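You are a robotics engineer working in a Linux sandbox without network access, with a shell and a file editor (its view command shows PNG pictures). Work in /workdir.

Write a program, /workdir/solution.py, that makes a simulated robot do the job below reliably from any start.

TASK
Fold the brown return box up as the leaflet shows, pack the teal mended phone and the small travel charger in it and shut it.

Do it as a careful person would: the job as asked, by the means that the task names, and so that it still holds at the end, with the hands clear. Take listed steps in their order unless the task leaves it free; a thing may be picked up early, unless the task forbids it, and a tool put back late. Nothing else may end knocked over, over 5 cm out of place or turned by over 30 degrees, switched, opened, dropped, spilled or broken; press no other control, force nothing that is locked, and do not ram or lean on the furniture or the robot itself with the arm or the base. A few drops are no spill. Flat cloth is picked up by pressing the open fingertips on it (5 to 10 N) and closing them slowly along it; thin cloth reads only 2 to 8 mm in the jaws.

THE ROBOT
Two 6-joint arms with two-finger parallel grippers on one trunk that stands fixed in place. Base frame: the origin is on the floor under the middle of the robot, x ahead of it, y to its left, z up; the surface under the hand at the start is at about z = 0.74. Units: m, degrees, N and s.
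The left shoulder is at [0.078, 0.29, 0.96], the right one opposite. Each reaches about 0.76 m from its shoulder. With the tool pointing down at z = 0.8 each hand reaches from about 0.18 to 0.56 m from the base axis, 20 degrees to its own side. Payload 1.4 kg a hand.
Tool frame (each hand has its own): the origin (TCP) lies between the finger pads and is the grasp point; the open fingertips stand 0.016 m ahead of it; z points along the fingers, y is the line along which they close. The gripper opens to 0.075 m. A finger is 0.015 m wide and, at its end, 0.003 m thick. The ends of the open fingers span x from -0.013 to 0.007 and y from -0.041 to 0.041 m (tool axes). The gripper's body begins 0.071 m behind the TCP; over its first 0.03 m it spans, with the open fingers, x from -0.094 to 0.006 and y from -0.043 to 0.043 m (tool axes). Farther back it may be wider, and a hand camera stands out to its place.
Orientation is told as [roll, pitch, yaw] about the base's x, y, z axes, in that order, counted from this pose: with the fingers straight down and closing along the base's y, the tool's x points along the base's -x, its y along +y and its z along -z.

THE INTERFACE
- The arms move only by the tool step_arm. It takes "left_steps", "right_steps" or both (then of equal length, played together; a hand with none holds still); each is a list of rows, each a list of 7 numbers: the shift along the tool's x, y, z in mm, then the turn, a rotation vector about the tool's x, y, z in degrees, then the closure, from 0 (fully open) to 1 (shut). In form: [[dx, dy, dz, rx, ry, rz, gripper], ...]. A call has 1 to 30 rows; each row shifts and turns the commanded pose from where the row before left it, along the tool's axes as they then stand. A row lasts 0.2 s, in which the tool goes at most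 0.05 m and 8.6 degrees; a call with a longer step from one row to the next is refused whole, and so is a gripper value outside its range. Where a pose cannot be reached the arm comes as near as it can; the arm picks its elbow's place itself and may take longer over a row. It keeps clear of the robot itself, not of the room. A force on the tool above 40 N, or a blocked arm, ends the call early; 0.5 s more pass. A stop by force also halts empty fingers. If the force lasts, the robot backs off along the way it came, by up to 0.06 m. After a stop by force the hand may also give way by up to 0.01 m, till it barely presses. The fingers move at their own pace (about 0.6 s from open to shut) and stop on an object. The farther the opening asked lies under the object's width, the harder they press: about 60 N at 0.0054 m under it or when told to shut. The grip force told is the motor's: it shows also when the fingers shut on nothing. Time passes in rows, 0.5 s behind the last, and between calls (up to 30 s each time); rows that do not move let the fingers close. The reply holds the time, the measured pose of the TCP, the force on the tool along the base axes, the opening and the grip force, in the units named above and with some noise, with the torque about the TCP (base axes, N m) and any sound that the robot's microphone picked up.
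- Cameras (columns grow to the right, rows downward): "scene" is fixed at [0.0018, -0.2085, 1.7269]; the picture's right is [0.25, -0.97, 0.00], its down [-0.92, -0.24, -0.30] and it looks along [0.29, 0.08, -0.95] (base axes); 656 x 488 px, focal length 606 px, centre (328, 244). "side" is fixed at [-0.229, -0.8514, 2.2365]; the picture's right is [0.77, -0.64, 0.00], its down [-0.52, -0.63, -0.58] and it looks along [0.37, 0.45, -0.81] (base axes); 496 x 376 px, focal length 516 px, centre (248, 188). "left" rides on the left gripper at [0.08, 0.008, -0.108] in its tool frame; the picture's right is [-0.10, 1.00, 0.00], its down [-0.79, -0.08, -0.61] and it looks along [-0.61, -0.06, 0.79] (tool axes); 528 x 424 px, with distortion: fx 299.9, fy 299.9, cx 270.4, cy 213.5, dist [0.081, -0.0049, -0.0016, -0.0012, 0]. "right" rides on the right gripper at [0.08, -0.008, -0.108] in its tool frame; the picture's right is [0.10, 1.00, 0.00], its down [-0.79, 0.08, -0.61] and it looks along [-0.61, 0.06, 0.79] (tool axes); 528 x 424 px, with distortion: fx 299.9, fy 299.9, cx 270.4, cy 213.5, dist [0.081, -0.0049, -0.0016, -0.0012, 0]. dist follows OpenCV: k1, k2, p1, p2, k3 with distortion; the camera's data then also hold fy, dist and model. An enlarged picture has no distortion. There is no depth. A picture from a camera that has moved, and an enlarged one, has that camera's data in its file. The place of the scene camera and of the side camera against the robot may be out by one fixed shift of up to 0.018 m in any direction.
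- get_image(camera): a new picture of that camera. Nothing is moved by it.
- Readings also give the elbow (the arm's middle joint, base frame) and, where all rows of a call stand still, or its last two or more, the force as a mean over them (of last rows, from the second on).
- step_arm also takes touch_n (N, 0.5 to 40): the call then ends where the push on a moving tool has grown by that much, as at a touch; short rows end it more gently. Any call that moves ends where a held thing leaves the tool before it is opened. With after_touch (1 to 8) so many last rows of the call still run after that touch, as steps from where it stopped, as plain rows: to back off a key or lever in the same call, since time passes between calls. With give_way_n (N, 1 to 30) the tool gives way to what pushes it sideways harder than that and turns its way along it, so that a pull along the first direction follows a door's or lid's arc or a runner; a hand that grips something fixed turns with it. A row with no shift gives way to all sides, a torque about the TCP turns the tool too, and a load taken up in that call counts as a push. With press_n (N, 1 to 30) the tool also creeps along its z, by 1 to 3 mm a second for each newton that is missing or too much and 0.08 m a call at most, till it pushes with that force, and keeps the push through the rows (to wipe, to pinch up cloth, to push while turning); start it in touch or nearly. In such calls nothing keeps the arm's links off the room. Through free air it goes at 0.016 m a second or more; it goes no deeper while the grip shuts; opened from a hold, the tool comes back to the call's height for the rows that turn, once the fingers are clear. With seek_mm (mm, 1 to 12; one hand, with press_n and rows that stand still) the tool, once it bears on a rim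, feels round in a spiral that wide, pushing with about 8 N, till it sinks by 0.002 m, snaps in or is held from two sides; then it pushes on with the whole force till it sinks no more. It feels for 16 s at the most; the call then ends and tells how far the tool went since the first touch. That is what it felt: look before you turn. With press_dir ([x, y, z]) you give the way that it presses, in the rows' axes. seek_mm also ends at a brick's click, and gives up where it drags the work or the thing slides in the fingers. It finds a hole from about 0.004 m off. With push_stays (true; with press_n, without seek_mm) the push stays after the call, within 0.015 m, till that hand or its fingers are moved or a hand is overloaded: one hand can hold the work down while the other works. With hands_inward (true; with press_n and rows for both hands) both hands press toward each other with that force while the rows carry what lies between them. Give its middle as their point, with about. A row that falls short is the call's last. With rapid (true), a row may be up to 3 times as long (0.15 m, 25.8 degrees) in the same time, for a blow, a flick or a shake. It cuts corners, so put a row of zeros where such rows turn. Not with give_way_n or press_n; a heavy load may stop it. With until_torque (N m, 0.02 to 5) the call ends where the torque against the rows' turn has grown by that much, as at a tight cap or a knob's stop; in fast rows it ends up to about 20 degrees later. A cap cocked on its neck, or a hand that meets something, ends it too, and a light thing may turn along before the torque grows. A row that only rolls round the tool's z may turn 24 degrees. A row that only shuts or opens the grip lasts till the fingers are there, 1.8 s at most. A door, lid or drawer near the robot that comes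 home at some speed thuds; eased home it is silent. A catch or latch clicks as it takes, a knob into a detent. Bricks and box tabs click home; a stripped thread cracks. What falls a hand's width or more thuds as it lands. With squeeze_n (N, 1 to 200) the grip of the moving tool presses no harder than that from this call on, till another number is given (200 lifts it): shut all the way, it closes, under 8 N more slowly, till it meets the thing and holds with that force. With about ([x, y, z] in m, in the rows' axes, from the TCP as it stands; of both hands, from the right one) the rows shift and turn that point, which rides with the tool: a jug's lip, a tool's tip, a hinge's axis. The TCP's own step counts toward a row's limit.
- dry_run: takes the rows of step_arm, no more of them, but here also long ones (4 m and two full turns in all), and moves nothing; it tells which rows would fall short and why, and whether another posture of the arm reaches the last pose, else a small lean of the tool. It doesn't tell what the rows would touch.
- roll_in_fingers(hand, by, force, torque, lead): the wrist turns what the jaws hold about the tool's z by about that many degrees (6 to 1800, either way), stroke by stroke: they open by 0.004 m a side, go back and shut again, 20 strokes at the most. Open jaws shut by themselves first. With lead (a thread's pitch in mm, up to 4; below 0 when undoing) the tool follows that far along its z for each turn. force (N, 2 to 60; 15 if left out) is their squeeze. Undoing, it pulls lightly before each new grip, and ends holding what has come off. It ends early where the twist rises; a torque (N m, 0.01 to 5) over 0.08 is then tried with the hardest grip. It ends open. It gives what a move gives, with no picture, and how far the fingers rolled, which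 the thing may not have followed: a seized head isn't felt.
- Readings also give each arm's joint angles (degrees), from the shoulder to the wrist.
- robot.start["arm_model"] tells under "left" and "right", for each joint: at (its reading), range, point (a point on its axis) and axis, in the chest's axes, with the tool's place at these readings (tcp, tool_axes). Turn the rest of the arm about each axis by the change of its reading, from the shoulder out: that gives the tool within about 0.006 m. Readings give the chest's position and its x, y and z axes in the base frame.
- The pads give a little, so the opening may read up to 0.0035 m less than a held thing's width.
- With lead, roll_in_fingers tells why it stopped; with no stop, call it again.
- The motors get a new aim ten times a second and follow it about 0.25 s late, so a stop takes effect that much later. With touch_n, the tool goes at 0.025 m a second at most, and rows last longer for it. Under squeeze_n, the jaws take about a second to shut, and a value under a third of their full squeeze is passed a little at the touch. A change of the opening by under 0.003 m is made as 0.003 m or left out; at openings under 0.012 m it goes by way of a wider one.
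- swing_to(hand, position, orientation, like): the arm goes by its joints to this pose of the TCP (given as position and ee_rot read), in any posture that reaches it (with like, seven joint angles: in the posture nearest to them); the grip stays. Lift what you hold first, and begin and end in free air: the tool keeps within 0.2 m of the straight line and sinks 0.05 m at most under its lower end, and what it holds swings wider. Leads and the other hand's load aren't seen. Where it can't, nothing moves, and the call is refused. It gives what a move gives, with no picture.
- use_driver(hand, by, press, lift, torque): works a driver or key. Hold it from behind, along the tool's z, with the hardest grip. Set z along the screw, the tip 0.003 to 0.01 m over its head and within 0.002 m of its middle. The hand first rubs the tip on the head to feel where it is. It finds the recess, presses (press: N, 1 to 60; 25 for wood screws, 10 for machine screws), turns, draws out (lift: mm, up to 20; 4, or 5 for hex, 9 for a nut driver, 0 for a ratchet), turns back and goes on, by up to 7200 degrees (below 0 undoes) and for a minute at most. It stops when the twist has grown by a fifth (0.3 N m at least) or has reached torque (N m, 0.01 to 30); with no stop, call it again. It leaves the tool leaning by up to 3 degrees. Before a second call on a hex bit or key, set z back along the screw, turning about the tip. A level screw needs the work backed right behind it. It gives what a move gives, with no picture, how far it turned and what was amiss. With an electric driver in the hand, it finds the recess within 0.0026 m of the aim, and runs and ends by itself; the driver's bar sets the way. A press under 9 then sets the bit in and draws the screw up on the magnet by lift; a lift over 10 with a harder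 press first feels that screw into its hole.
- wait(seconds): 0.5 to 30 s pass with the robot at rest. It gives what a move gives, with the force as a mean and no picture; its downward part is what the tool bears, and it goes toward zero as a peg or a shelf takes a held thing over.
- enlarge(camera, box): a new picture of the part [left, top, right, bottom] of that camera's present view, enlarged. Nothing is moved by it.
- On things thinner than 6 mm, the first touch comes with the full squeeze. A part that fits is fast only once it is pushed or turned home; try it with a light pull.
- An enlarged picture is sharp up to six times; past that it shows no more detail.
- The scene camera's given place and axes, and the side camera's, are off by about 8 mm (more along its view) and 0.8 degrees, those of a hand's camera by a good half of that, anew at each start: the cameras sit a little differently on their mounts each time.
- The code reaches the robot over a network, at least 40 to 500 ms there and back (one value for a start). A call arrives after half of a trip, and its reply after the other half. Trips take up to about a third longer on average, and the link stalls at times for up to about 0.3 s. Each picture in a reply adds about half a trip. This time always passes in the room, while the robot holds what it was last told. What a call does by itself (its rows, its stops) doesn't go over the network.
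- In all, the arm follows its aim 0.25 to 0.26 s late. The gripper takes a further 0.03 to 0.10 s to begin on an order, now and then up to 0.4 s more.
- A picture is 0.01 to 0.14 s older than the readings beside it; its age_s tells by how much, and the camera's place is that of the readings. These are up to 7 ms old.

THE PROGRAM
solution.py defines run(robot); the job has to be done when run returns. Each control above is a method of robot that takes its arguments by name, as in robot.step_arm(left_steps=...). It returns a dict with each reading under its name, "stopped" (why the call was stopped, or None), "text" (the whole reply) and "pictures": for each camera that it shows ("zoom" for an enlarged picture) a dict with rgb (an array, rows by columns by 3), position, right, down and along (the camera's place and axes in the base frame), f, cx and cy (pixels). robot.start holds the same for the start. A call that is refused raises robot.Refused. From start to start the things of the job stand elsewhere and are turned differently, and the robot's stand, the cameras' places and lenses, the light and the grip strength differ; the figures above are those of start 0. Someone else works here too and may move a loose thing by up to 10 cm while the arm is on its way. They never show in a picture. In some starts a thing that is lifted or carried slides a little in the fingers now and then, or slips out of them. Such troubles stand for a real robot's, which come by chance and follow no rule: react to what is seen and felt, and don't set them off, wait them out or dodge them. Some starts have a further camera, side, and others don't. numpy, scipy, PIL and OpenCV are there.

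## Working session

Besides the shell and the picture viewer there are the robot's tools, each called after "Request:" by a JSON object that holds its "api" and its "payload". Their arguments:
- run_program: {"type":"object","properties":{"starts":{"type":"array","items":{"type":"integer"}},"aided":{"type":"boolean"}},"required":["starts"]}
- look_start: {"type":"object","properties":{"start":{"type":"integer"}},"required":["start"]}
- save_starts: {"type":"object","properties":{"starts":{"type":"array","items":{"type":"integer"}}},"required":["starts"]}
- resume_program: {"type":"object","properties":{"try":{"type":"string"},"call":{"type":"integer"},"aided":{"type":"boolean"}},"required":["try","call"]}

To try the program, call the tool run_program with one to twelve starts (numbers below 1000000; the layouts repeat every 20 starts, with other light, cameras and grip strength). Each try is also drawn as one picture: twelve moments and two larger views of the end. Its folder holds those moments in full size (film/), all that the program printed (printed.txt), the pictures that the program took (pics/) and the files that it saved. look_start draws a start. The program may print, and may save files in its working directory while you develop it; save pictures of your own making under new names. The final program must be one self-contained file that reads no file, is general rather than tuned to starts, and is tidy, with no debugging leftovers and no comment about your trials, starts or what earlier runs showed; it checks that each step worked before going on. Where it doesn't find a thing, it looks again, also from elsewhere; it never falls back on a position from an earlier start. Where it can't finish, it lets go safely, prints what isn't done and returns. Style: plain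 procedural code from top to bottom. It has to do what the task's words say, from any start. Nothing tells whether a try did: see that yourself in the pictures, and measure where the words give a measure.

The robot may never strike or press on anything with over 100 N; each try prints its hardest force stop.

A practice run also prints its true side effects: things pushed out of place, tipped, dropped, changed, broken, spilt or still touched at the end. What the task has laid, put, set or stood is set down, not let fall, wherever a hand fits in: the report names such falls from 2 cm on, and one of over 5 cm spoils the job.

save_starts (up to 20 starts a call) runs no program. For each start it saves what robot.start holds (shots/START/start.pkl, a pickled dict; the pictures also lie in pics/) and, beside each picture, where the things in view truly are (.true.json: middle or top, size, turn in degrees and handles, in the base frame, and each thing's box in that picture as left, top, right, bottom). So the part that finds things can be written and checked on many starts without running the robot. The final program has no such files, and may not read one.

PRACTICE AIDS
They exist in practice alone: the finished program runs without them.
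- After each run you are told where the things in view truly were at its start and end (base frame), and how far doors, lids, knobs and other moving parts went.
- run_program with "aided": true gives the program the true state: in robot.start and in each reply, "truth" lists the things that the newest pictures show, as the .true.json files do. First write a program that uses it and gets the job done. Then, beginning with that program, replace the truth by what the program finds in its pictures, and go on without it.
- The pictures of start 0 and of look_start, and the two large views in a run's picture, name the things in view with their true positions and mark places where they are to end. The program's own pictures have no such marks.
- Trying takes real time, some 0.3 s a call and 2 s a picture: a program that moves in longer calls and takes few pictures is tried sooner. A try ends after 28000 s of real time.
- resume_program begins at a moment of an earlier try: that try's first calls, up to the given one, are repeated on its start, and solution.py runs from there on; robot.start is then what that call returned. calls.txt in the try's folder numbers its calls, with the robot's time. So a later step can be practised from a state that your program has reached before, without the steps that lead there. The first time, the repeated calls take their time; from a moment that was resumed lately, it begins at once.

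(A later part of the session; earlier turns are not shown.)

```bash
cd /workdir && cat src/f_fold.py
```

```text
# ---------------------------------------------------------------- the steps of the leaflet

def slide_path(start, end, about):
    """Box poses from one to the other, turning about a point of the box; the lid never sweeps across the board's middle."""
    turn = yaw_of(end) - yaw_of(start)
    a, b = carry(start, about), carry(end, about)
    n = int(max(abs(turn) / (4 * DEG), norm(b - a) / 0.008)) + 1
    return [frame(rz(yaw_of(start) + t * turn), a + t * (b - a)) @ frame(p=-np.asarray(about)) for t in np.linspace(0, 1, n + 1)]


def side_station(side):
    """Where the box lies along the board's left edge, with this side on the board and the other jutting over the edge."""
    inside = 0.045 if max(S["angles"][name + " side"] for name in SIDES) > 45 else 0.068
    return station(-90, 0.38, inside) if side == "right" else station(90, 0.42, inside)


def drag_by_slot(goal):
    """Slide one fingertip over the card till it drops into a slot, and draw the flat blank along by it."""
    width = 0.05
    sweep = [(-0.051, 0.006), (-0.051, 0.003)] + [(v, 0.001) for v in (-0.051, -0.051)] + [(v, 0) for v in np.linspace(-0.052, -0.064, 9)]
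    lead = frame(rz(np.clip(yaw_of(goal) - yaw_of(S["box"]), -7 * DEG, 7 * DEG)), (0, -0.0556, 0)) @ frame(p=(0, 0.0556, 0))
    way = slide_path(S["box"] @ frame(p=(0, -0.006, 0)), goal @ lead, (0, 0.04, 0))

    def plan(slot, camera, roll):
        R = tool((0, np.sin(roll), -np.cos(roll)), (camera, 0, 0))
        hold = frame(R, np.sign(roll) * np.array([0, np.cos(roll), np.sin(roll)]) * (width / 2 + 0.0012))
        return [S["box"] @ frame(p=(slot, v, z)) @ hold for v, z in sweep] + [B @ frame(p=(slot, -0.0556, -0.002)) @ hold for B in way]

    poses = best_of("left", (plan(slot, camera, roll * DEG) for roll in (8, -8, 15, -15, 22, -22) for slot in (0.045, -0.045) for camera in (1, -1)))
    come_to("left", poses[0], closure(width), within=0.001)
    pushes = [[(in_section(force), None)] for force in [(0, 0), (0, -1), (0, -2)] + [(-1.5, -2.5)] * 9]
    track("left", poses[1:len(sweep)], pushes, most=3)
    peek("slot", "left")
    S["box"] = goal
    follow("left", poses[len(sweep):], [[(-UP * 3.5, None)]] * len(way), rest=2)
    unpin("left")
    withdraw("left")


def wall_holds():
    """Ways to hold the walls that stand by their faces, in the box's axes."""
    for side, s in SIDES.items():
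        name = side + " side"
        if S["angles"][name] > 45:
            point = carry(placed(name, np.eye(4)), (s * 0.1035, -0.005, 0))
            for lean in {max(S["angles"][name], 72), max(S["angles"][name], 84)}:
                down = -(flat_crease(name) @ frame(ry(-lean * DEG)))[:3, 0]
                for camera, aside in ((1, 0), (-1, 0), (-1, 18), (1, 10 if S["angles"]["back"] > 20 else 18)):
                    yield frame(rx(-camera * aside * DEG) @ tool(down, (0, camera, 0)), point)
    if S["angles"]["inner"] > 75:
        for way in (0, 180):
            for aside in (0, 15, 30):
                yield frame(leaning(way, aside, way), (0, -0.0581, 0.02))


def slide_box(goal, width=0.032):
    """Take the box by a standing wall and slide it toward the goal, as far as one hold allows."""
    way = slide_path(S["box"], goal, (0, 0, 0))
    options = []
    for hand in HANDS:
        for hold in wall_holds():
            poses = [drawn_back(way[0] @ hold, 0.035)] + [B @ hold for B in way]
            slacks = np.minimum.accumulate([slack(hand, T) for T in poses])
            count = (slacks > 5).sum()
            if count > 2:
                options.append((count, min(slacks[count - 1], 25), hand, poses[:count]))
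    for _, _, hand, poses in sorted(options, key=lambda o: o[:2], reverse=True):
        if is_clear(hand, poses):
            break
    else:
        raise GiveUp("no hand can take hold of the box")
    come_to(hand, poses[0], closure(width), 0.15)
    go(hand, poses[1], pace=0.012, within=0.0015)
    set_grip(hand, 1.0, rows=5, squeeze_n=25)
    S["box"] = way[len(poses) - 2]
    follow(hand, [shifted(T, UP * 0.007) for T in poses[1:]] + line(shifted(poses[-1], UP * 0.007), poses[-1], 0.003), rest=2)
    set_grip(hand, closure(width - 0.005), rows=3, squeeze_n=200)
    go(hand, drawn_back(tip(hand), 0.04), pace=0.012)
    withdraw(hand)


def is_at(goal, within, turn):
    off = inv(goal) @ S["box"]
    return norm(off[:2, 3]) < within and abs(yaw_of(off)) < turn * DEG


def bring_box(goal, within=0.008, turn=4):
    until("move the box", lambda: is_at(goal, within, turn), lambda: slide_box(goal), 5)


def station(yaw, x, inside):
    """A pose of the box by the board's left edge: its turn from the edge, its x, and how far in its middle lies."""
    return shifted(S["edge"] @ frame(rz(yaw * DEG), (x - 0.4, -inside, 0)), UP * CARD / 2)


def tip_up(point, R):
    """Press what juts over the board's edge down to the table, so that the blank's other end rises."""
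    T = touching(R, point, -UP)
    come_to("left", shifted(T, UP * 0.005), 1.0)
    follow("left", [shifted(T, -UP * z) for z in (-0.002, 0, 0.002, 0.004, 0.006, 0.007)], [[(-UP * f, None)] for f in (0, 0, 1, 2, 3, 4)], rest=2)


def slip_under(name, R, radius):
    """With the panel's edge held up, bring the right hand's fingertips under it and set them on the board."""
    H = crease(name)
    way = [touching(R, carry(H, (r, 0, -CARD / 2 + z)), -UP) for r, z in ((radius + 0.03, 0.004), (radius, 0.003), (radius, -0.001))]
    come_to("right", way[0], 1.0)
    go("right", way[1], pace=0.006)
    follow("right", [way[2]] * 2, [[(-UP * f, None)] for f in (2, 4)], rest=1)


def raise_side(side):
    """Get the right hand under a side and turn it up and well past upright, since it springs back."""
    name, far = side + " side", other(side) + " side"
    H = crease(name)
    out = heading(H[:3, 0])
    tip_up(carry(crease(far), (-0.009 if S["angles"][far] > 20 else 0.031, 0, CARD / 2)), leaning(out + 180, 5, out - 90))
    peek("tipped", "left")
    R = leaning(out, 50, out - 90)
    slip_under(name, R, 0.031)
    peek("under", "right")
    unpin("left")
    pin("left", carry(H, (-0.075, 0, CARD / 2)), leans_of("left", out + 180, (40, 30)), 22, H[:3, 0] * 3)
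    peek("pinned", "left", "right")
    expect({}, (name,))
    fold_panel("right", name, shifted(H, -H[:3, 0] * 0.001), R, 0.0395, 143)
    unpin("left")
    for hand in HANDS:
        withdraw(hand)


def fold_ear(side, end):
    """Sweep an ear round into the box with one finger, and pinch it against its side with the other, since it springs back."""
    name, wall = f"{side} {end} ear", side + " side"
    peak = 168 if end == "back" else 152
    angles = np.r_[np.arange(min(S["angles"][name], 50) - 16, peak - 2, 6), peak, peak, peak]
    widths = np.interp(angles, (0, 70, 105, 150, 168), (0.014, 0.05, 0.05, 0.028, 0.0105))
    out, rear = crease(wall)[:3, 0], heading(S["box"][:3, 1])
    hinges = [crease(name, angles={wall: np.interp(a, (0, 40), (S["angles"][wall], 80))}) for a in angles]
    normals = [(H @ frame(ry(-a * DEG)))[:3, 2] for H, a in zip(hinges, angles)]

    def plan(lean, turn):
        poses = []
        for H, angle, width in zip(hinges, angles, widths):
            R = rot(np.cross(UP, out) * np.interp(angle, (30, 100), (lean, min(lean, 8))) * DEG)
            R = R @ leaning(rear, 32 if end == "back" else 20, rear + turn)
            radius = np.interp(angle, (40, 100), (0.037, 0.033))
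            (T,), _ = arc(H, R, [angle], radius, -np.sign(H[2, 1]) * 0.002, np.interp(angle, (120, 168), (0.012, 0)))
            poses.append(shifted(T, R[:, 1] * np.sign(R[:, 1] @ out) * (width / 2 + 0.0012)))
        return [shifted(poses[0], normals[0] * (-0.014, -0.014, 0))] + poses

    start, *poses = best_of("left", (plan(lean, turn) for lean in (18, 10, 2, -6) for turn in (0, 15)))
    come_to("left", start, closure(widths[0]), 0.075, 0.003)
    peek(name + " start", "left", "right")
    pushes = [[(n * np.interp(a, (-5, 15, 130, 165), (0, 2, 2, 0)), None)] for a, n in zip(angles, normals)]
    expect({name: 0.54 * peak}, (name,), (wall,))
    track("left", poses, pushes, most=3, grips=[closure(w) for w in widths], behind=0.01)
    peek(name + " peak", "left")
    back = np.nonzero(angles > 0.54 * peak - 12)[0][-4::-1]
    follow("left", [poses[i] for i in back], grip=[closure(w) for w in widths[back]])
    go("left", above(tip("left"), 0.06), pace=0.01)


def open_ears():
    return [(side, end) for end, least in (("back", 82), ("front", 76)) for side in SIDES if S["angles"][f"{side} {end} ear"] < least]


def fold_ears():
    ears = open_ears()
    for end, v in (("back", -82), ("front", -125)):
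        sides = [side for side in SIDES if (side, end) in ears]
        if sides:
            pin("right", spot(0, v, 1.4), leans_of("right", heading(-S["box"][:3, 1]), (48, 55)), 20)
            for side in sides:
                fold_ear(side, end)
            withdraw("left")
            unpin("right")
    withdraw("right")


def side_hold(name, angle, lean=35, along=0.027):
    """The left hand's pose when it holds a side at this angle, leaning toward the lid."""
    P = crease(name) @ frame(ry(-angle * DEG))
    back = S["box"][:3, 1]
    fingers = -P[:3, 0] * np.cos(lean * DEG) - back * np.sin(lean * DEG)
    return frame(tool(fingers, back), P[:3, 3] + P[:3, 0] * 0.019 + back * along)


def hold_upright(name, leans):
    """Take a side between the left hand's fingers and hold it upright."""
    angles = np.linspace(max(S["angles"][name], 74), 91, 5)
    poses = best_of("left", ([drawn_back(side_hold(name, angles[0], lean), 0.04)] + [side_hold(name, a, lean) for a in angles] for lean in leans))
    come_to("left", poses[0], closure(0.03))
    go("left", poses[1], pace=0.012, within=0.0015)
    set_grip("left", 1.0, rows=5, squeeze_n=40)
    follow("left", poses[2:], rest=2)
    settle("left")
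    S["held"] = poses[-1]


def let_go():
    """Take the load off the left hand, open it and draw it back."""
    ease_off("left", [tip("left")] * 3)
    set_grip("left", closure(0.026))
    go("left", drawn_back(tip("left"), 0.045), pace=0.012)


def on_inner_wall(front, top, inner, radius):
    """A point (v, z in mm) of the inner wall at these crease angles, and the normal of the wall's inner face."""
    angles = np.cumsum([front, top, inner]) * DEG
    point = np.array([-61.6, 0]) + np.array([39.1, 7, radius]) @ np.c_[-np.cos(angles), np.sin(angles)]
    return point, np.array([np.sin(angles[2]), np.cos(angles[2])])


def at_front(point, lean, offset=0.0, along=-30):
    """The right hand's pose, leaning outward, with the spot between its fingertips offset (mm) from this point."""
    out = heading(-S["box"][:3, 1])
    R = rot(np.cross(UP, toward(out)) * lean * DEG) @ leaning(out - 90, S["aside"], out - 90)
    across = S["box"][:3, :3] @ (0, np.cos(lean * DEG), np.sin(lean * DEG))
    return frame(R, spot(along, *point) + across * offset / 1000)


def in_section(vector):
    return S["box"][:3, :3] @ (0, *vector)


def lift_by_side(pitch):
    """With the left hand on a side, tilt the box so that its front (pitch below 0) or its lid comes off the board."""
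    pivot = frame(S["box"][:3, :3], spot(0, -150 * np.sign(pitch)))
    go("left", pivot @ frame(rx(pitch * DEG)) @ inv(pivot) @ S["held"], pace=0.005, within=0.002)


def bear_down(force=12):
    way = line(tip("left"), S["held"], 0.005)
    follow("left", way + way[-1:] * 4, [[(-UP * f, None)] for f in np.r_[np.zeros(len(way)), np.arange(1, 5) * force / 4]], rest=1)


def astride(keys, counts):
    """The right hand's way with its inner fingertip on the inner wall and the other outside the front wall.
    Each key holds the three crease angles, the tip's radius (mm), and the hand's lean and opening (mm)."""
    rows = np.vstack([keys[:1]] + [np.linspace(a, b, n + 1)[1:] for a, b, n in zip(keys, keys[1:], counts)])
    poses, pushes = [], []
    for *state, radius, lean, width in rows:
        point, normal = on_inner_wall(*state, radius)
        poses.append(at_front(point - normal * 2.2, lean, -width / 2 - 1))
        pushes.append([(in_section(normal) * 2.4, at_front(point - normal * 2.2, lean)[:3, 3])])
    return poses, pushes, [closure(row[5] / 1000) for row in rows]


def raise_front():
    """Push the front wall up against the held side's edge, and bend its top in over the ears."""
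    S["aside"] = 15
    while S["aside"] < 30 and slack("right", at_front((-53, 20), 0)) < 18:
        S["aside"] += 7.5
    lift_by_side(-5)
    low = 2 + 5 * np.sin(S["aside"] * DEG)
    come_to("right", at_front((-170, low + 2), 52), 1.0)
    go("right", at_front((-130, low), 52), pace=0.006)
    peek("under", "right")
    bear_down()
    poses, pushes, grips = astride([(8, 0, 0, 22, 52, 0), (48, 5, 5, 20, 50, 0), (80, 6, 5, 19, 42, 44), (90, 6, 5, 19, 38, 44)], (9, 8, 3))
    track("right", poses, pushes, grips=grips, most=4)


def bend_top():
    S["box"] = shifted(S["box"], S["box"][:3, 1] * ((tip("left") - S["held"])[:3, 3] @ S["box"][:3, 1]))
    poses, pushes, _ = astride([(91, 6, 5, 19, 38, 44), (91, 16, 12, 19, 33, 44), (91, 58, 12, 19, 14, 44), (90, 72, 13, 19, 11, 44)], (3, 9, 3))
    S["push"] = turn_by_force("right", poses, pushes, 3.5, 14)


def roll_front():
    """Press the wall's top down over the ears, and squeeze the inner wall against the outer one."""
    poses, pushes, _ = astride([(90, 72, 13, 19, 11, 44), (90, 84, 14, 20, 10, 44)], (3,))
    turn_by_force("right", poses, pushes, S["push"], 18)
    ease_off("left", [tip("left")] * 2)
    go("left", shifted(tip("left"), -S["box"][:3, 0] * 0.012), pace=0.01)
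    go("left", drawn_back(tip("left"), 0.06))
    peek("capped", "right")
    ckpt("capped")
    slope_down()


def slope_down():
    poses, pushes, grips = astride([(90, 86, 14, 20, 10, 44), (90, 94, 14, 21, 6, 31)], (3,))
    follow("right", poses[1:], [[(unit(way) * S["push"], point)] for (way, point), in pushes[1:]], grips[1:])
    low = at_front((-49, 3 + 6 * np.sin(S["aside"] * DEG)), 0)
    for force in (3, 6, 10, 15):
        way = line(tip("right"), low, 0.003)
        follow("right", way, [[(-UP * f, None)] for f in np.linspace(S["push"], force, len(way) + 1)[1:]], rest=1)
        if tip("right")[2, 3] < low[2, 3] + 0.002:
            break
    peek("sloped", "right")
    ease_off("right", [frame(low[:3, :3], (*tip("right")[:2, 3], low[2, 3]))] * 2)
    for force in (25, 35, 45, 60):
        set_grip("right", 1.0, rows=8, squeeze_n=force)
        peek(f"squeeze {force} {S['right']['width'] * 1000:.1f}", "right")
        if S["right"]["width"] < 0.0105:
            break
        set_grip("right", closure(S["right"]["width"] + 0.004), squeeze_n=force)
    else:
        raise GiveUp("the inner wall does not go down")
    set_grip("right", closure(0.013), rows=4, squeeze_n=15)
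    set_grip("right", 1.0, rows=6, squeeze_n=15)
    peek("squeezed", "right")


def press_tabs_home():
    """While the right hand keeps the double wall shut, the left presses on its top till the tabs click into the slots."""
    held = tip("right")
    along = unit(np.cross(held[:3, 1], UP))
    along *= np.sign(along @ S["box"][:3, 0])
    middle = held[:3, 3] + along * ((S["box"][:3, 3] - held[:3, 3]) @ along)
    inward = np.cross(UP, along)
    for off in (0.0, -0.0025, 0.0025):
        ridge = np.r_[(middle + along * 0.052 + inward * off)[:2], BOARD_Z + 0.0415]
        T = touching(leaning(heading(along) + 75, 45, heading(along) + 180), ridge, -UP)
        go("left", above(shifted(tip("left"), inward * 0.03), 0.09))
        travel("left", above(shifted(T, inward * 0.05), 0.09), grip=1.0)
        go("left", shifted(T, UP * 0.008), pace=0.015, within=0.0015)
        follow("left", line(tip("left"), T, 0.003) + [T] * 3, [[(-UP * f, None)] for f in np.linspace(0, 8, len(line(tip("left"), T, 0.003)) + 3)], rest=1)
        for hand, force in (("left", 16), ("left", 24), ("right", 7), ("left", 29), ("right", 13), ("left", 33), ("right", 18)):
            if tip("left")[2, 3] < T[2, 3] - 0.013 or S["clicks"] >= 2:
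                break
            follow(hand, [T if hand == "left" else held] * 2, [[(-UP * force, None)]] * 2, rest=1)
            peek(f"press {hand} {force}", "left", "right")
        ease_off("right", [held] * 2)
        unpin("left")
        if S["clicks"] >= 2:
            return


def push_side(name, along=0.044):
    """Push a side upright from outside with the left hand's shut fingers."""
    H = crease(name)
    back = heading(S["box"][:3, 1])
    sense = np.sign(H[:3, 1] @ S["box"][:3, 1])
    angles = np.r_[np.arange(50, 93, 6), 92, 92]
    poses = best_of("left", (arc(H, leaning(back, lean, camera), angles, 0.029, sense * along, 0.012)[0]
                             for lean in (44, 36) for camera in (back, back + 20, back + 45)))
    aside = S["box"][:3, 1] * 0.03
    go("left", above(shifted(tip("left"), aside), 0.075))
    travel("left", above(shifted(poses[0], aside), 0.075), grip=1.0)
    go("left", above(poses[0], 0.05), poses[0], pace=0.02, within=0.003)
    track("left", poses, [[(-H[:3, 0] * np.interp(a, (65, 80, 92), (0, 1.5, 1.5)), None)] for a in angles], most=2)


def fold_front():
    S["clicks"] = 0
    expect({}, ("front", "top", "inner"), *((f"{side} {part}",) for side in SIDES for part in ("side", "front ear")))
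    hold_upright("right side", (35, 30))
    raise_front()
    ckpt("upright")
    finish_front()


def finish_front():
    bend_top()
    peek("raised", "right")
    let_go()
    push_side("left side")
    peek("pushed", "right")
    ckpt("pushed")
    roll_front()
    ckpt("squeezed")
    press_tabs_home()
    locked = {"front": 90, "top": 89, "inner": 91, "left side": 89, "right side": 89, "left front ear": 90, "right front ear": 90}
    S["angles"].update(locked)
    if S["clicks"]:
        S["caught"], S["touched"] = set(locked), []
    withdraw("left")
    release_front()
```

```bash
cd /workdir && cat src/g_lid.py src/h_things.py src/i_run.py src/x.py src/full.py
```

```text
def tray_lifted(angle):
    """The move that turns the tray up about the back crease."""
    return crease("back") @ frame(ry(angle * DEG)) @ inv(crease("back"))


def take_front(height, lift=0):
    """Take the finished front wall between the right hand's fingers, in a way that lets them lift it by this angle."""
    holds = (S["box"] @ frame(leaning(180, aside, 180), (along, -0.0581, height)) for along in (0, 0.03, -0.03) for aside in (15, 25, 35, 0))
    hold, _ = best_of("right", ([hold, tray_lifted(lift) @ hold] for hold in holds), 10)
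    come_to("right", hold, closure(0.026))
    set_grip("right", 1.0, rows=5, squeeze_n=30)
    return hold


def release_front():
    ease_off("right", [tip("right")] * 2)
    set_grip("right", closure(0.022), squeeze_n=200)
    withdraw("right")


def raise_back():
    """Break the back crease by lifting the tray while the back wall is pinned, then swing that wall upright with the lid on it."""
    hold = take_front(0.02, 12)
    H = crease("back")
    out = heading(H[:3, 0])
    expect({"back": 38}, ("back", "lid"))
    pin("left", spot(22, 75, 1.4), leans_of("left", out, (50, 45)), 22)
    lifts = [tray_lifted(angle) @ hold for angle in np.linspace(0, 25, 12)]
    track("right", lifts, [[(UP * min(i, 2), None)] for i in range(len(lifts))], most=4)
    peek("broken", "left", "right")
    ease_off("right", lifts[::-1])
    unpin("left")
    follow("right", lifts[:1] * 3, [[(-UP * 4, None)]] * 3)
    peek("unpinned", "left", "right")
    angles, radii = np.r_[np.arange(2, 105, 3), 104], np.r_[np.linspace(0.172, 0.14, 20), [0.14] * 16]
    start, *poses = best_of("left", ([touching(R, carry(H, (0.205, 0, 0.001)), -UP)] + arc(H, R, angles, radii)[0]
                                     for R in leans_of("left", out, (52, 45))))
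    come_to("left", start, 1.0)
    go("left", poses[0], pace=0.008)
    follow("left", poses[1:], rest=2)
    peek("back up", "left", "right")
    follow("left", poses[:11:-1])
    go("left", drawn_back(tip("left"), 0.06))
    release_front()
    withdraw("left")


def crease_flat(name, folder, along, turns, peak):
    """Rock the box onto its lid, so that a wing or the flap comes down on one hand's fingertips, and fold that flat."""
    pinner, sense = other(folder), -SIDES[folder]
    H = crease(name, angles={**S["angles"], "back": 0, "lid": 0})
    along *= np.sign(H[:3, 1] @ S["box"][:3, 1])
    out = heading(H[:3, 0])

    def plan(R):
        under = touching(R, carry(H, (0.011, along, -CARD / 2)), -UP)
        return [shifted(drawn_back(under, 0.03), H[:3, 0] * 0.01), under] + panel_way(H, R, 0.0315, peak, 22, along)[0]

    start, under, *_ = best_of(folder, (plan(leaning(out + off, 50, out + off + sense * camera)) for off in turns for camera in (95, 80, 65)), 3)
    come_to(folder, start, 1.0, 0.14, 0.004)
    go(folder, under, pace=0.012, within=0.0015)

    def rocking(R):
        panels = [crease("back") @ frame(ry(-angle * DEG)) for angle in np.linspace(S["angles"]["back"] + 14, 0, 16)]
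        return [touching(R, carry(P, (0.094, 0, CARD / 2)), -P[:3, 2]) for P in panels]

    rock = best_of(pinner, map(rocking, leans_of(pinner, out + 180, (31, 36))), 3)
    come_to(pinner, rock[0], 1.0, 0.14)
    forces = np.r_[np.zeros(len(rock) - 3), np.linspace(1, 20, 8)]
    try:
        follow(pinner, rock + rock[-1:] * 5, [[(-UP * f + H[:3, 0] * min(f, 2), None)] for f in forces], rest=2)
        peek("rocked", folder, pinner)
        slid = H[:3, 0] * 0.002 if name == "flap" else -H[:3, 0] * 0.001 - UP * 0.003
        expect({}, ("back", "lid"), (name,))
        fold_panel(folder, name, shifted(H, slid), under[:3, :3], 0.0315, peak, along)
        unpin(pinner)
        follow(pinner, rock[-5::-1])
        for hand in (pinner, folder):
            withdraw(hand)
    finally:
        clear_hands()
        rock_back()


def rock_back():
    """The box may stay on its lid: nudge the tray's front down. A box that lies level is not touched."""
    hinge = S["box"] @ frame(p=(0, 0.0616, 0))
    way = [carry(hinge @ frame(rx(-tilt * DEG)), (0, -0.126, 0.016)) for tilt in np.linspace(58, 24, 9)]
    way += [way[-1] - S["box"][:3, 1] * out for out in (0.008, 0.016, 0.024, 0.032)]
    hand = "right" if S["box"][1, 3] < 0.05 or abs(yaw_of(S["box"])) < 45 * DEG else "left"
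    home = heading(ARM_FOOT[hand] - way[-1])
    poses = best_of(hand, ([frame(leaning(home, tilt, home), point) for point in way] for tilt in (0, 10, 20, 30)))
    come_to(hand, poses[0], 1.0, 0.16, 0.004)
    peek("rock1", hand)
    follow(hand, poses[1:], rest=1)
    peek("rock2", hand)
    withdraw(hand)


def on_corner(back, lid, lean, width, depth):
    """The left hand's pose astride the lid's front corner, with its rear fingertip this far down the lid's outer face."""
    P = placed("lid", angles={"back": back, "lid": lid})
    rear = heading(S["box"][:3, 1])
    R = leaning(rear, lean, rear + 90) @ ry(-np.interp(lean, (-30, 50), (22, 10)) * DEG)
    return frame(R, carry(P, (0.01, 0.215 - depth, -CARD / 2 - 0.0005)) - R[:, 1] * np.sign(R[:, 1] @ S["box"][:3, 1]) * width / 2)


def lid_way(keys, counts):
    """Each key holds the back wall's and the lid's crease angles, the hand's lean, its opening and depth (mm), and its push."""
    rows = np.vstack([keys[:1]] + [np.linspace(a, b, n + 1)[1:] for a, b, n in zip(keys, keys[1:], counts)])
    return ([on_corner(*row[:3], *row[3:5] / 1000) for row in rows], [[(in_section(row[5:]), None)] for row in rows],
            [closure(row[3] / 1000) for row in rows])


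def lid_station():
    edge = S["edge"][1, 3]
    return lying(0.35, max(min(edge - 0.07, 0.11), edge - 0.215), -6 * DEG)


def shut_lid():
    """Swing the lid over with the left hand astride its corner; the front finger bends the flap in behind the front wall."""
    take_front(0.026)
    poses, pushes, grips = lid_way([(30, 3, 52, 50, 14, 0, 0), (42, 5, 52, 50, 14, 0, 0), (70, 8, 52, 46, 14, -1.3, 0.5),
                                    (86, 10, 50, 40, 18, -2, -1), (89, 17, 42, 35, 22, -1.5, -3)], (3, 7, 5, 4))
    come_to("left", drawn_back(poses[0], 0.03), closure(0.05), 0.16)
    expect({"back": 88, "lid": 92, "flap": 86}, ("back", "lid"))
    track("left", poses, pushes, grips=grips, most=3)
    release_front()
    poses, pushes, grips = lid_way([(89, 17, 42, 35, 22, -1.5, -3), (89, 40, 0, 35, 22, -1, -2.5), (89, 58, -19, 22, 22, 0, -2.5),
                                    (88, 80, -38, 22, 22, 0.5, -2.5), (88, 84, -25, 32, 22, 0, -3), (88, 87, -5, 32, 22, 0, -5),
                                    (90, 90, 10, 32, 22, -1, -8), (90, 90, 10, 32, 22, -1, -14)], (9, 6, 6, 3, 3, 3, 3))
    track("left", poses[1:], pushes[1:], grips=grips[1:], most=3)
    T = tip("left")
    ease_off("left", [shifted(T, UP * z) for z in (0.001, 0.001, 0.002, 0.003)])
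    go("left", shifted(T, UP * 0.03), pace=0.006)
    peek("let go", "left")
    withdraw("left")


# ---------------------------------------------------------------- the phone and the charger

SIZES = {"phone": np.array([0.112, 0.046, 0.017]), "charger": np.array([0.045, 0.032, 0.023])}     # the charger without its prongs
BERTHS = {"phone": 0.0225, "charger": -0.025}       # where each lies in the box, toward the lid from its middle
BITES = {"phone": 0.004, "charger": 0.012}           # how high above their undersides the fingertips take them


def blobs(name, picture):
    """Patches on the table that look like the thing, as (misfit, pose on the board)."""
    rgb = np.log(cv2.GaussianBlur(picture["rgb"].astype(np.float32), (0, 0), 0.7) + 6)
    image = rgb[..., 1] - rgb[..., 0] if name == "phone" else rgb.min(2)
    image[picture["hidden"]] = np.nan
    size = SIZES[name]
    xs, ys = np.arange(0.1, 0.8, 0.001), np.arange(-0.55, 0.5, 0.001)
    view = from_above(picture, image, xs, ys, BOARD_Z + 0.7 * size[2])
    if not np.isfinite(view).any():
        return
    if name == "phone":
        levels, tidying = np.nanpercentile(view, 80) + np.array([0.035, 0.06, 0.1, 0.17, 0.3]), cv2.MORPH_CLOSE
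    else:
        levels, tidying = np.arange(3.9, 5.5, 0.12), cv2.MORPH_OPEN
    for level in levels:
        mask = cv2.morphologyEx(np.uint8(view > level), tidying, np.ones((9, 9), np.uint8))
        for contour in cv2.findContours(mask, cv2.RETR_LIST, cv2.CHAIN_APPROX_SIMPLE)[0]:
            (column, row), sides, angle = cv2.minAreaRect(contour)
            off = np.abs(np.sort(sides)[::-1] - size[:2] * 1000 - 2)
            filled = cv2.contourArea(cv2.convexHull(contour) if name == "phone" else contour) / (sides[0] * sides[1] + 1)
            if off.max() < 16 and filled > 0.75 and cv2.contourArea(contour, True) < 0:
                yaw = (90 - angle if sides[0] > sides[1] else -angle) * DEG
                pose = frame(rz(yaw), (xs[0] + row / 1000, ys[0] + column / 1000, BOARD_Z))
                ring = sample(view, cv2.boxPoints(((column, row), (sides[0] + 18, sides[1] + 18), angle))[None])
                core = sample(view, cv2.boxPoints(((column, row), (sides[0] - 14, sides[1] - 14), angle))[None])
                contrast = np.nanmin(core) - np.nanmax(ring) if name == "charger" and np.isfinite(ring).any() else 1
                yield off.sum() / 20 + 3 * (1 - filled) - min(contrast, 1), pose


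def find_thing(name, picture):
    found = sorted(blobs(name, picture), key=lambda pair: pair[0])
    if name == "charger" and "phone" in S:
        found = [pair for pair in found if (np.abs(inv(S["phone"]) @ pair[1])[:2, 3] > SIZES["phone"][:2] / 2).any()]
    S["dbg"] = found
    if found and found[0][0] < 0.45:
        pose = found[0][1]
        return shifted(pose, UP * CARD * (np.abs(inv(S["box"]) @ pose)[:2, 3] < (0.08, 0.06)).all())


def locate(name):
    """Look for a thing with the scene camera, and from above with the right hand where that fails."""
    for x, y in ((0.42, -0.17), (0.38, 0.1)):
        pose = find_thing(name, look_closely(corners((-260, 260), (-240, 240), (0,)) + (x, y, BOARD_Z)))
        if pose is not None:
            return pose
    for x, y in ((0.32, -0.25), (0.48, -0.25), (0.46, -0.05), (0.32, 0.0)):
        travel("right", viewpoint("right", np.array([x, y, BOARD_Z]), leaning(180, 10, 180), 0.34), grip=0.0)
        pose = find_thing(name, look("right"))
        if pose is not None:
            return pose
    raise GiveUp(f"the {name} is not to be seen")


def berth(name):
    return S["box"] @ frame(p=(0, BERTHS[name], CARD / 2))


def is_packed(name):
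    off = inv(berth(name)) @ S[name]
    return (np.abs(off[:2, 3]) < (0.013, 0.007)).all() and abs(off[1, 0]) < np.sin(12 * DEG)


def carrying_plans(name):
    """Ways to take a thing across its width and set it in its berth: over it, on it, before the box, over the berth, in it."""
    for tilt in (0, 12, -10, 24, 33):
        for ends in ((0, 0), (180, 0), (0, 180), (180, 180)):
            hold = frame(leaning(0, tilt, 0), (0, 0, BITES[name] + 0.005 * abs(np.sin(tilt * DEG))))
            take, put = (T @ frame(rz(end * DEG)) @ hold for T, end in zip((S[name], berth(name)), ends))
            before = shifted(put, S["box"][:3, 1] * (-0.075 - SIZES[name][1] / 2 - BERTHS[name]))
            yield [shifted(take, UP * 0.075), take, shifted(before, UP * 0.028), shifted(put, UP * 0.047), put]


def fetching_plans(name):
    """Askew holds on a thing that lies too near or too far: over it, on it, and drawn toward the middle of the arm's reach."""
    pull = unit(np.r_[(0.41, -0.2) - S[name][:2, 3], 0]) * 0.06
    for twist, roll, tilt, end in itertools.product((0, 18, -18), (0, 11, -11), (0, 15, -12, 30, -22, 42), (0, 180)):
        height = max(BITES[name], 0.002 + 0.033 * abs(np.sin(roll * DEG))) + 0.005 * abs(np.sin(tilt * DEG))
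        hold = S[name] @ frame(rz((end + twist) * DEG) @ rx(roll * DEG) @ leaning(0, tilt, 0), (0, 0, height))
        yield [shifted(hold, UP * 0.06), hold, shifted(hold, pull)]


def take(name, plans):
    """Close in on a thing, watching it through the hand camera, and grip it; returns the rest of the way."""
    width = SIZES[name][1]
    for height in (0.06, 0.03) * 3:
        plan = best_of("right", plans(name), 8)
        over = shifted(plan[1], UP * height)
        if height > 0.05:
            come_to("right", over, 0.0, 0.1, 0.004)
        else:
            travel("right", over)
        last, picture = S[name], look("right")
        keep(f"{S['robot'].n}_{name}", picture)
        S[name] = find_thing(name, picture)
        if S[name] is None:
            raise GiveUp(f"the {name} is gone")
        if norm((S[name] - last)[:3, 3]) > 0.004: print(name, height, (S[name] - last)[:3, 3] * 1000, round(S["dbg"][0][0], 2))
        if height < 0.05 and norm((S[name] - last)[:2, 3]) < 0.01:
            break
    plan = best_of("right", plans(name), 8)
    travel("right", shifted(plan[1], UP * 0.025), grip=closure(width + 0.02))
    go("right", plan[1], pace=0.01, within=0.002)
    set_grip("right", 1.0, rows=6, squeeze_n=35)
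    if not 0.6 * width < S["right"]["width"] < width + (0.004 if plans is carrying_plans else 0.012):
        set_grip("right", 0.0, squeeze_n=200)
        raise GiveUp(f"the {name} is not in the fingers")
    return plan[2:]


def set_down(T):
    follow("right", [shifted(T, UP * z) for z in (0.003, 0.001, 0, 0)], [[(-UP * f, None)] for f in (0, 1, 2, 2)], rest=2)
    peek("down", "right")
    set_grip("right", closure(S["right"]["width"] + 0.006), squeeze_n=200)
    go("right", drawn_back(tip("right"), 0.05), pace=0.01)
    withdraw("right")


def pack(name):
    S[name] = locate(name)
    for _ in range(3):
        if first_clear("right", carrying_plans(name), 8, 2) is None:
            end, = take(name, fetching_plans)
            go("right", shifted(tip("right"), UP * 0.005), shifted(end, UP * 0.005), pace=0.012)
            set_down(end)
            S[name] = locate(name)
        else:
            break
    before, over, put = take(name, carrying_plans)
    go("right", shifted(tip("right"), UP * 0.03), pace=0.012)
    travel("right", before)
    go("right", frame(before[:3, :3], (*before[:2, 3], over[2, 3])), pace=0.012, within=0.0015)
    peek("held", "right")
    go("right", over, pace=0.012, within=0.0015)
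    go("right", shifted(put, UP * 0.005), pace=0.01, within=0.0015)
    set_down(put)


# ---------------------------------------------------------------- the job

def bent(name, least):
    return lambda: S["angles"][name] >= least


def first_side():
    side = "right" if yaw_of(S["box"]) < 0 else "left"
    goal = side_station(side)
    until("lay the blank by the board's edge", lambda: is_by_edge(goal), lambda: drag_by_slot(goal), 4)
    raise_side(side)


def is_by_edge(goal):
    off = inv(goal) @ S["box"]
    return abs(off[0, 3]) < 0.018 and abs(off[1, 3]) < 0.035 and abs(yaw_of(off)) < 10 * DEG


def second_side():
    side = min(SIDES, key=lambda side: S["angles"][side + " side"])
    bring_box(side_station(side))
    raise_side(side)


def front_station():
    return station(0, 0.385, max(0.072, S["edge"][1, 3] - 0.17))


def ears():
    bring_box(front_station(), 0.02, 8)
    fold_ears()


def front():
    bring_box(front_station(), 0.015, 5)
    fold_front()


def back():
    bring_box(station(0, 0.345, max(0.175, S["edge"][1, 3] - 0.14)), 0.015, 6)
    raise_back()


def flap():
    bring_box(station(0, 0.345, max(0.18, S["edge"][1, 3] - 0.14)), 0.02, 10)
    crease_flat("flap", "left", 0, (0, -12, -24), 142)


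def wing(side):
    bring_box(lying(0.46, min(S["edge"][1, 3] - 0.13, 0.14), 90 * DEG), 0.014, 5)
    crease_flat(side + " wing", other(side), 0.006, (0, -4 * SIDES[side]), 168)


def packing(name):
    bring_box(lid_station(), 0.02, 8)
    pack(name)
    S[name] = locate(name)


def lid():
    bring_box(lid_station(), 0.02, 8)
    shut_lid()


STEPS = [
    ("first", lambda: max(S["angles"]["left side"], S["angles"]["right side"]) > 52, first_side),
    ("second", lambda: min(S["angles"]["left side"], S["angles"]["right side"]) > 52, second_side),
    ("ears", lambda: not open_ears(), ears),
    ("front", bent("front", 84), front),
    ("back", bent("back", 25), back),
    ("flap", bent("flap", 48), flap),
    ("left wing", bent("left wing", 78), lambda: wing("left")),
    ("right wing", bent("right wing", 78), lambda: wing("right")),
    ("phone", lambda: "phone" in S and is_packed("phone"), lambda: packing("phone")),
    ("charger", lambda: "charger" in S and is_packed("charger"), lambda: packing("charger")),
    ("lid", bent("lid", 80), lid)]


def job(first=None, last=None, tries=2):
    names = [s[0] for s in STEPS]
    try:
        for what, done, step in STEPS[names.index(first) if first else 0:names.index(last) + 1 if last else None]:
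            until(what, done, step, tries if what != "front" else 1)
            ckpt(what.replace(" ", "_"))
    except Unfinished as trouble:
        print("NOT DONE:", trouble)


def run(robot):
    at = auto(robot)
    S["peeks"] = ["blocked", "peak", "rocked", "broken"]
    S["mute"] = ["ear", "inner", "top", "front"]
    S["trace"] = None
    if S["angles"]["front"] < 50:
        job("second", "second", 1)
    else:
        job("flap", "lid", 2)


def run(robot):
    begin(Counted(robot))
    get_bearings()
    gauge()
    ckpt("cal")
    S["peeks"] = ["blocked", "pushed"]
    S["mute"] = ["back ear", "inner", "flap", "lid"]
    job()
```

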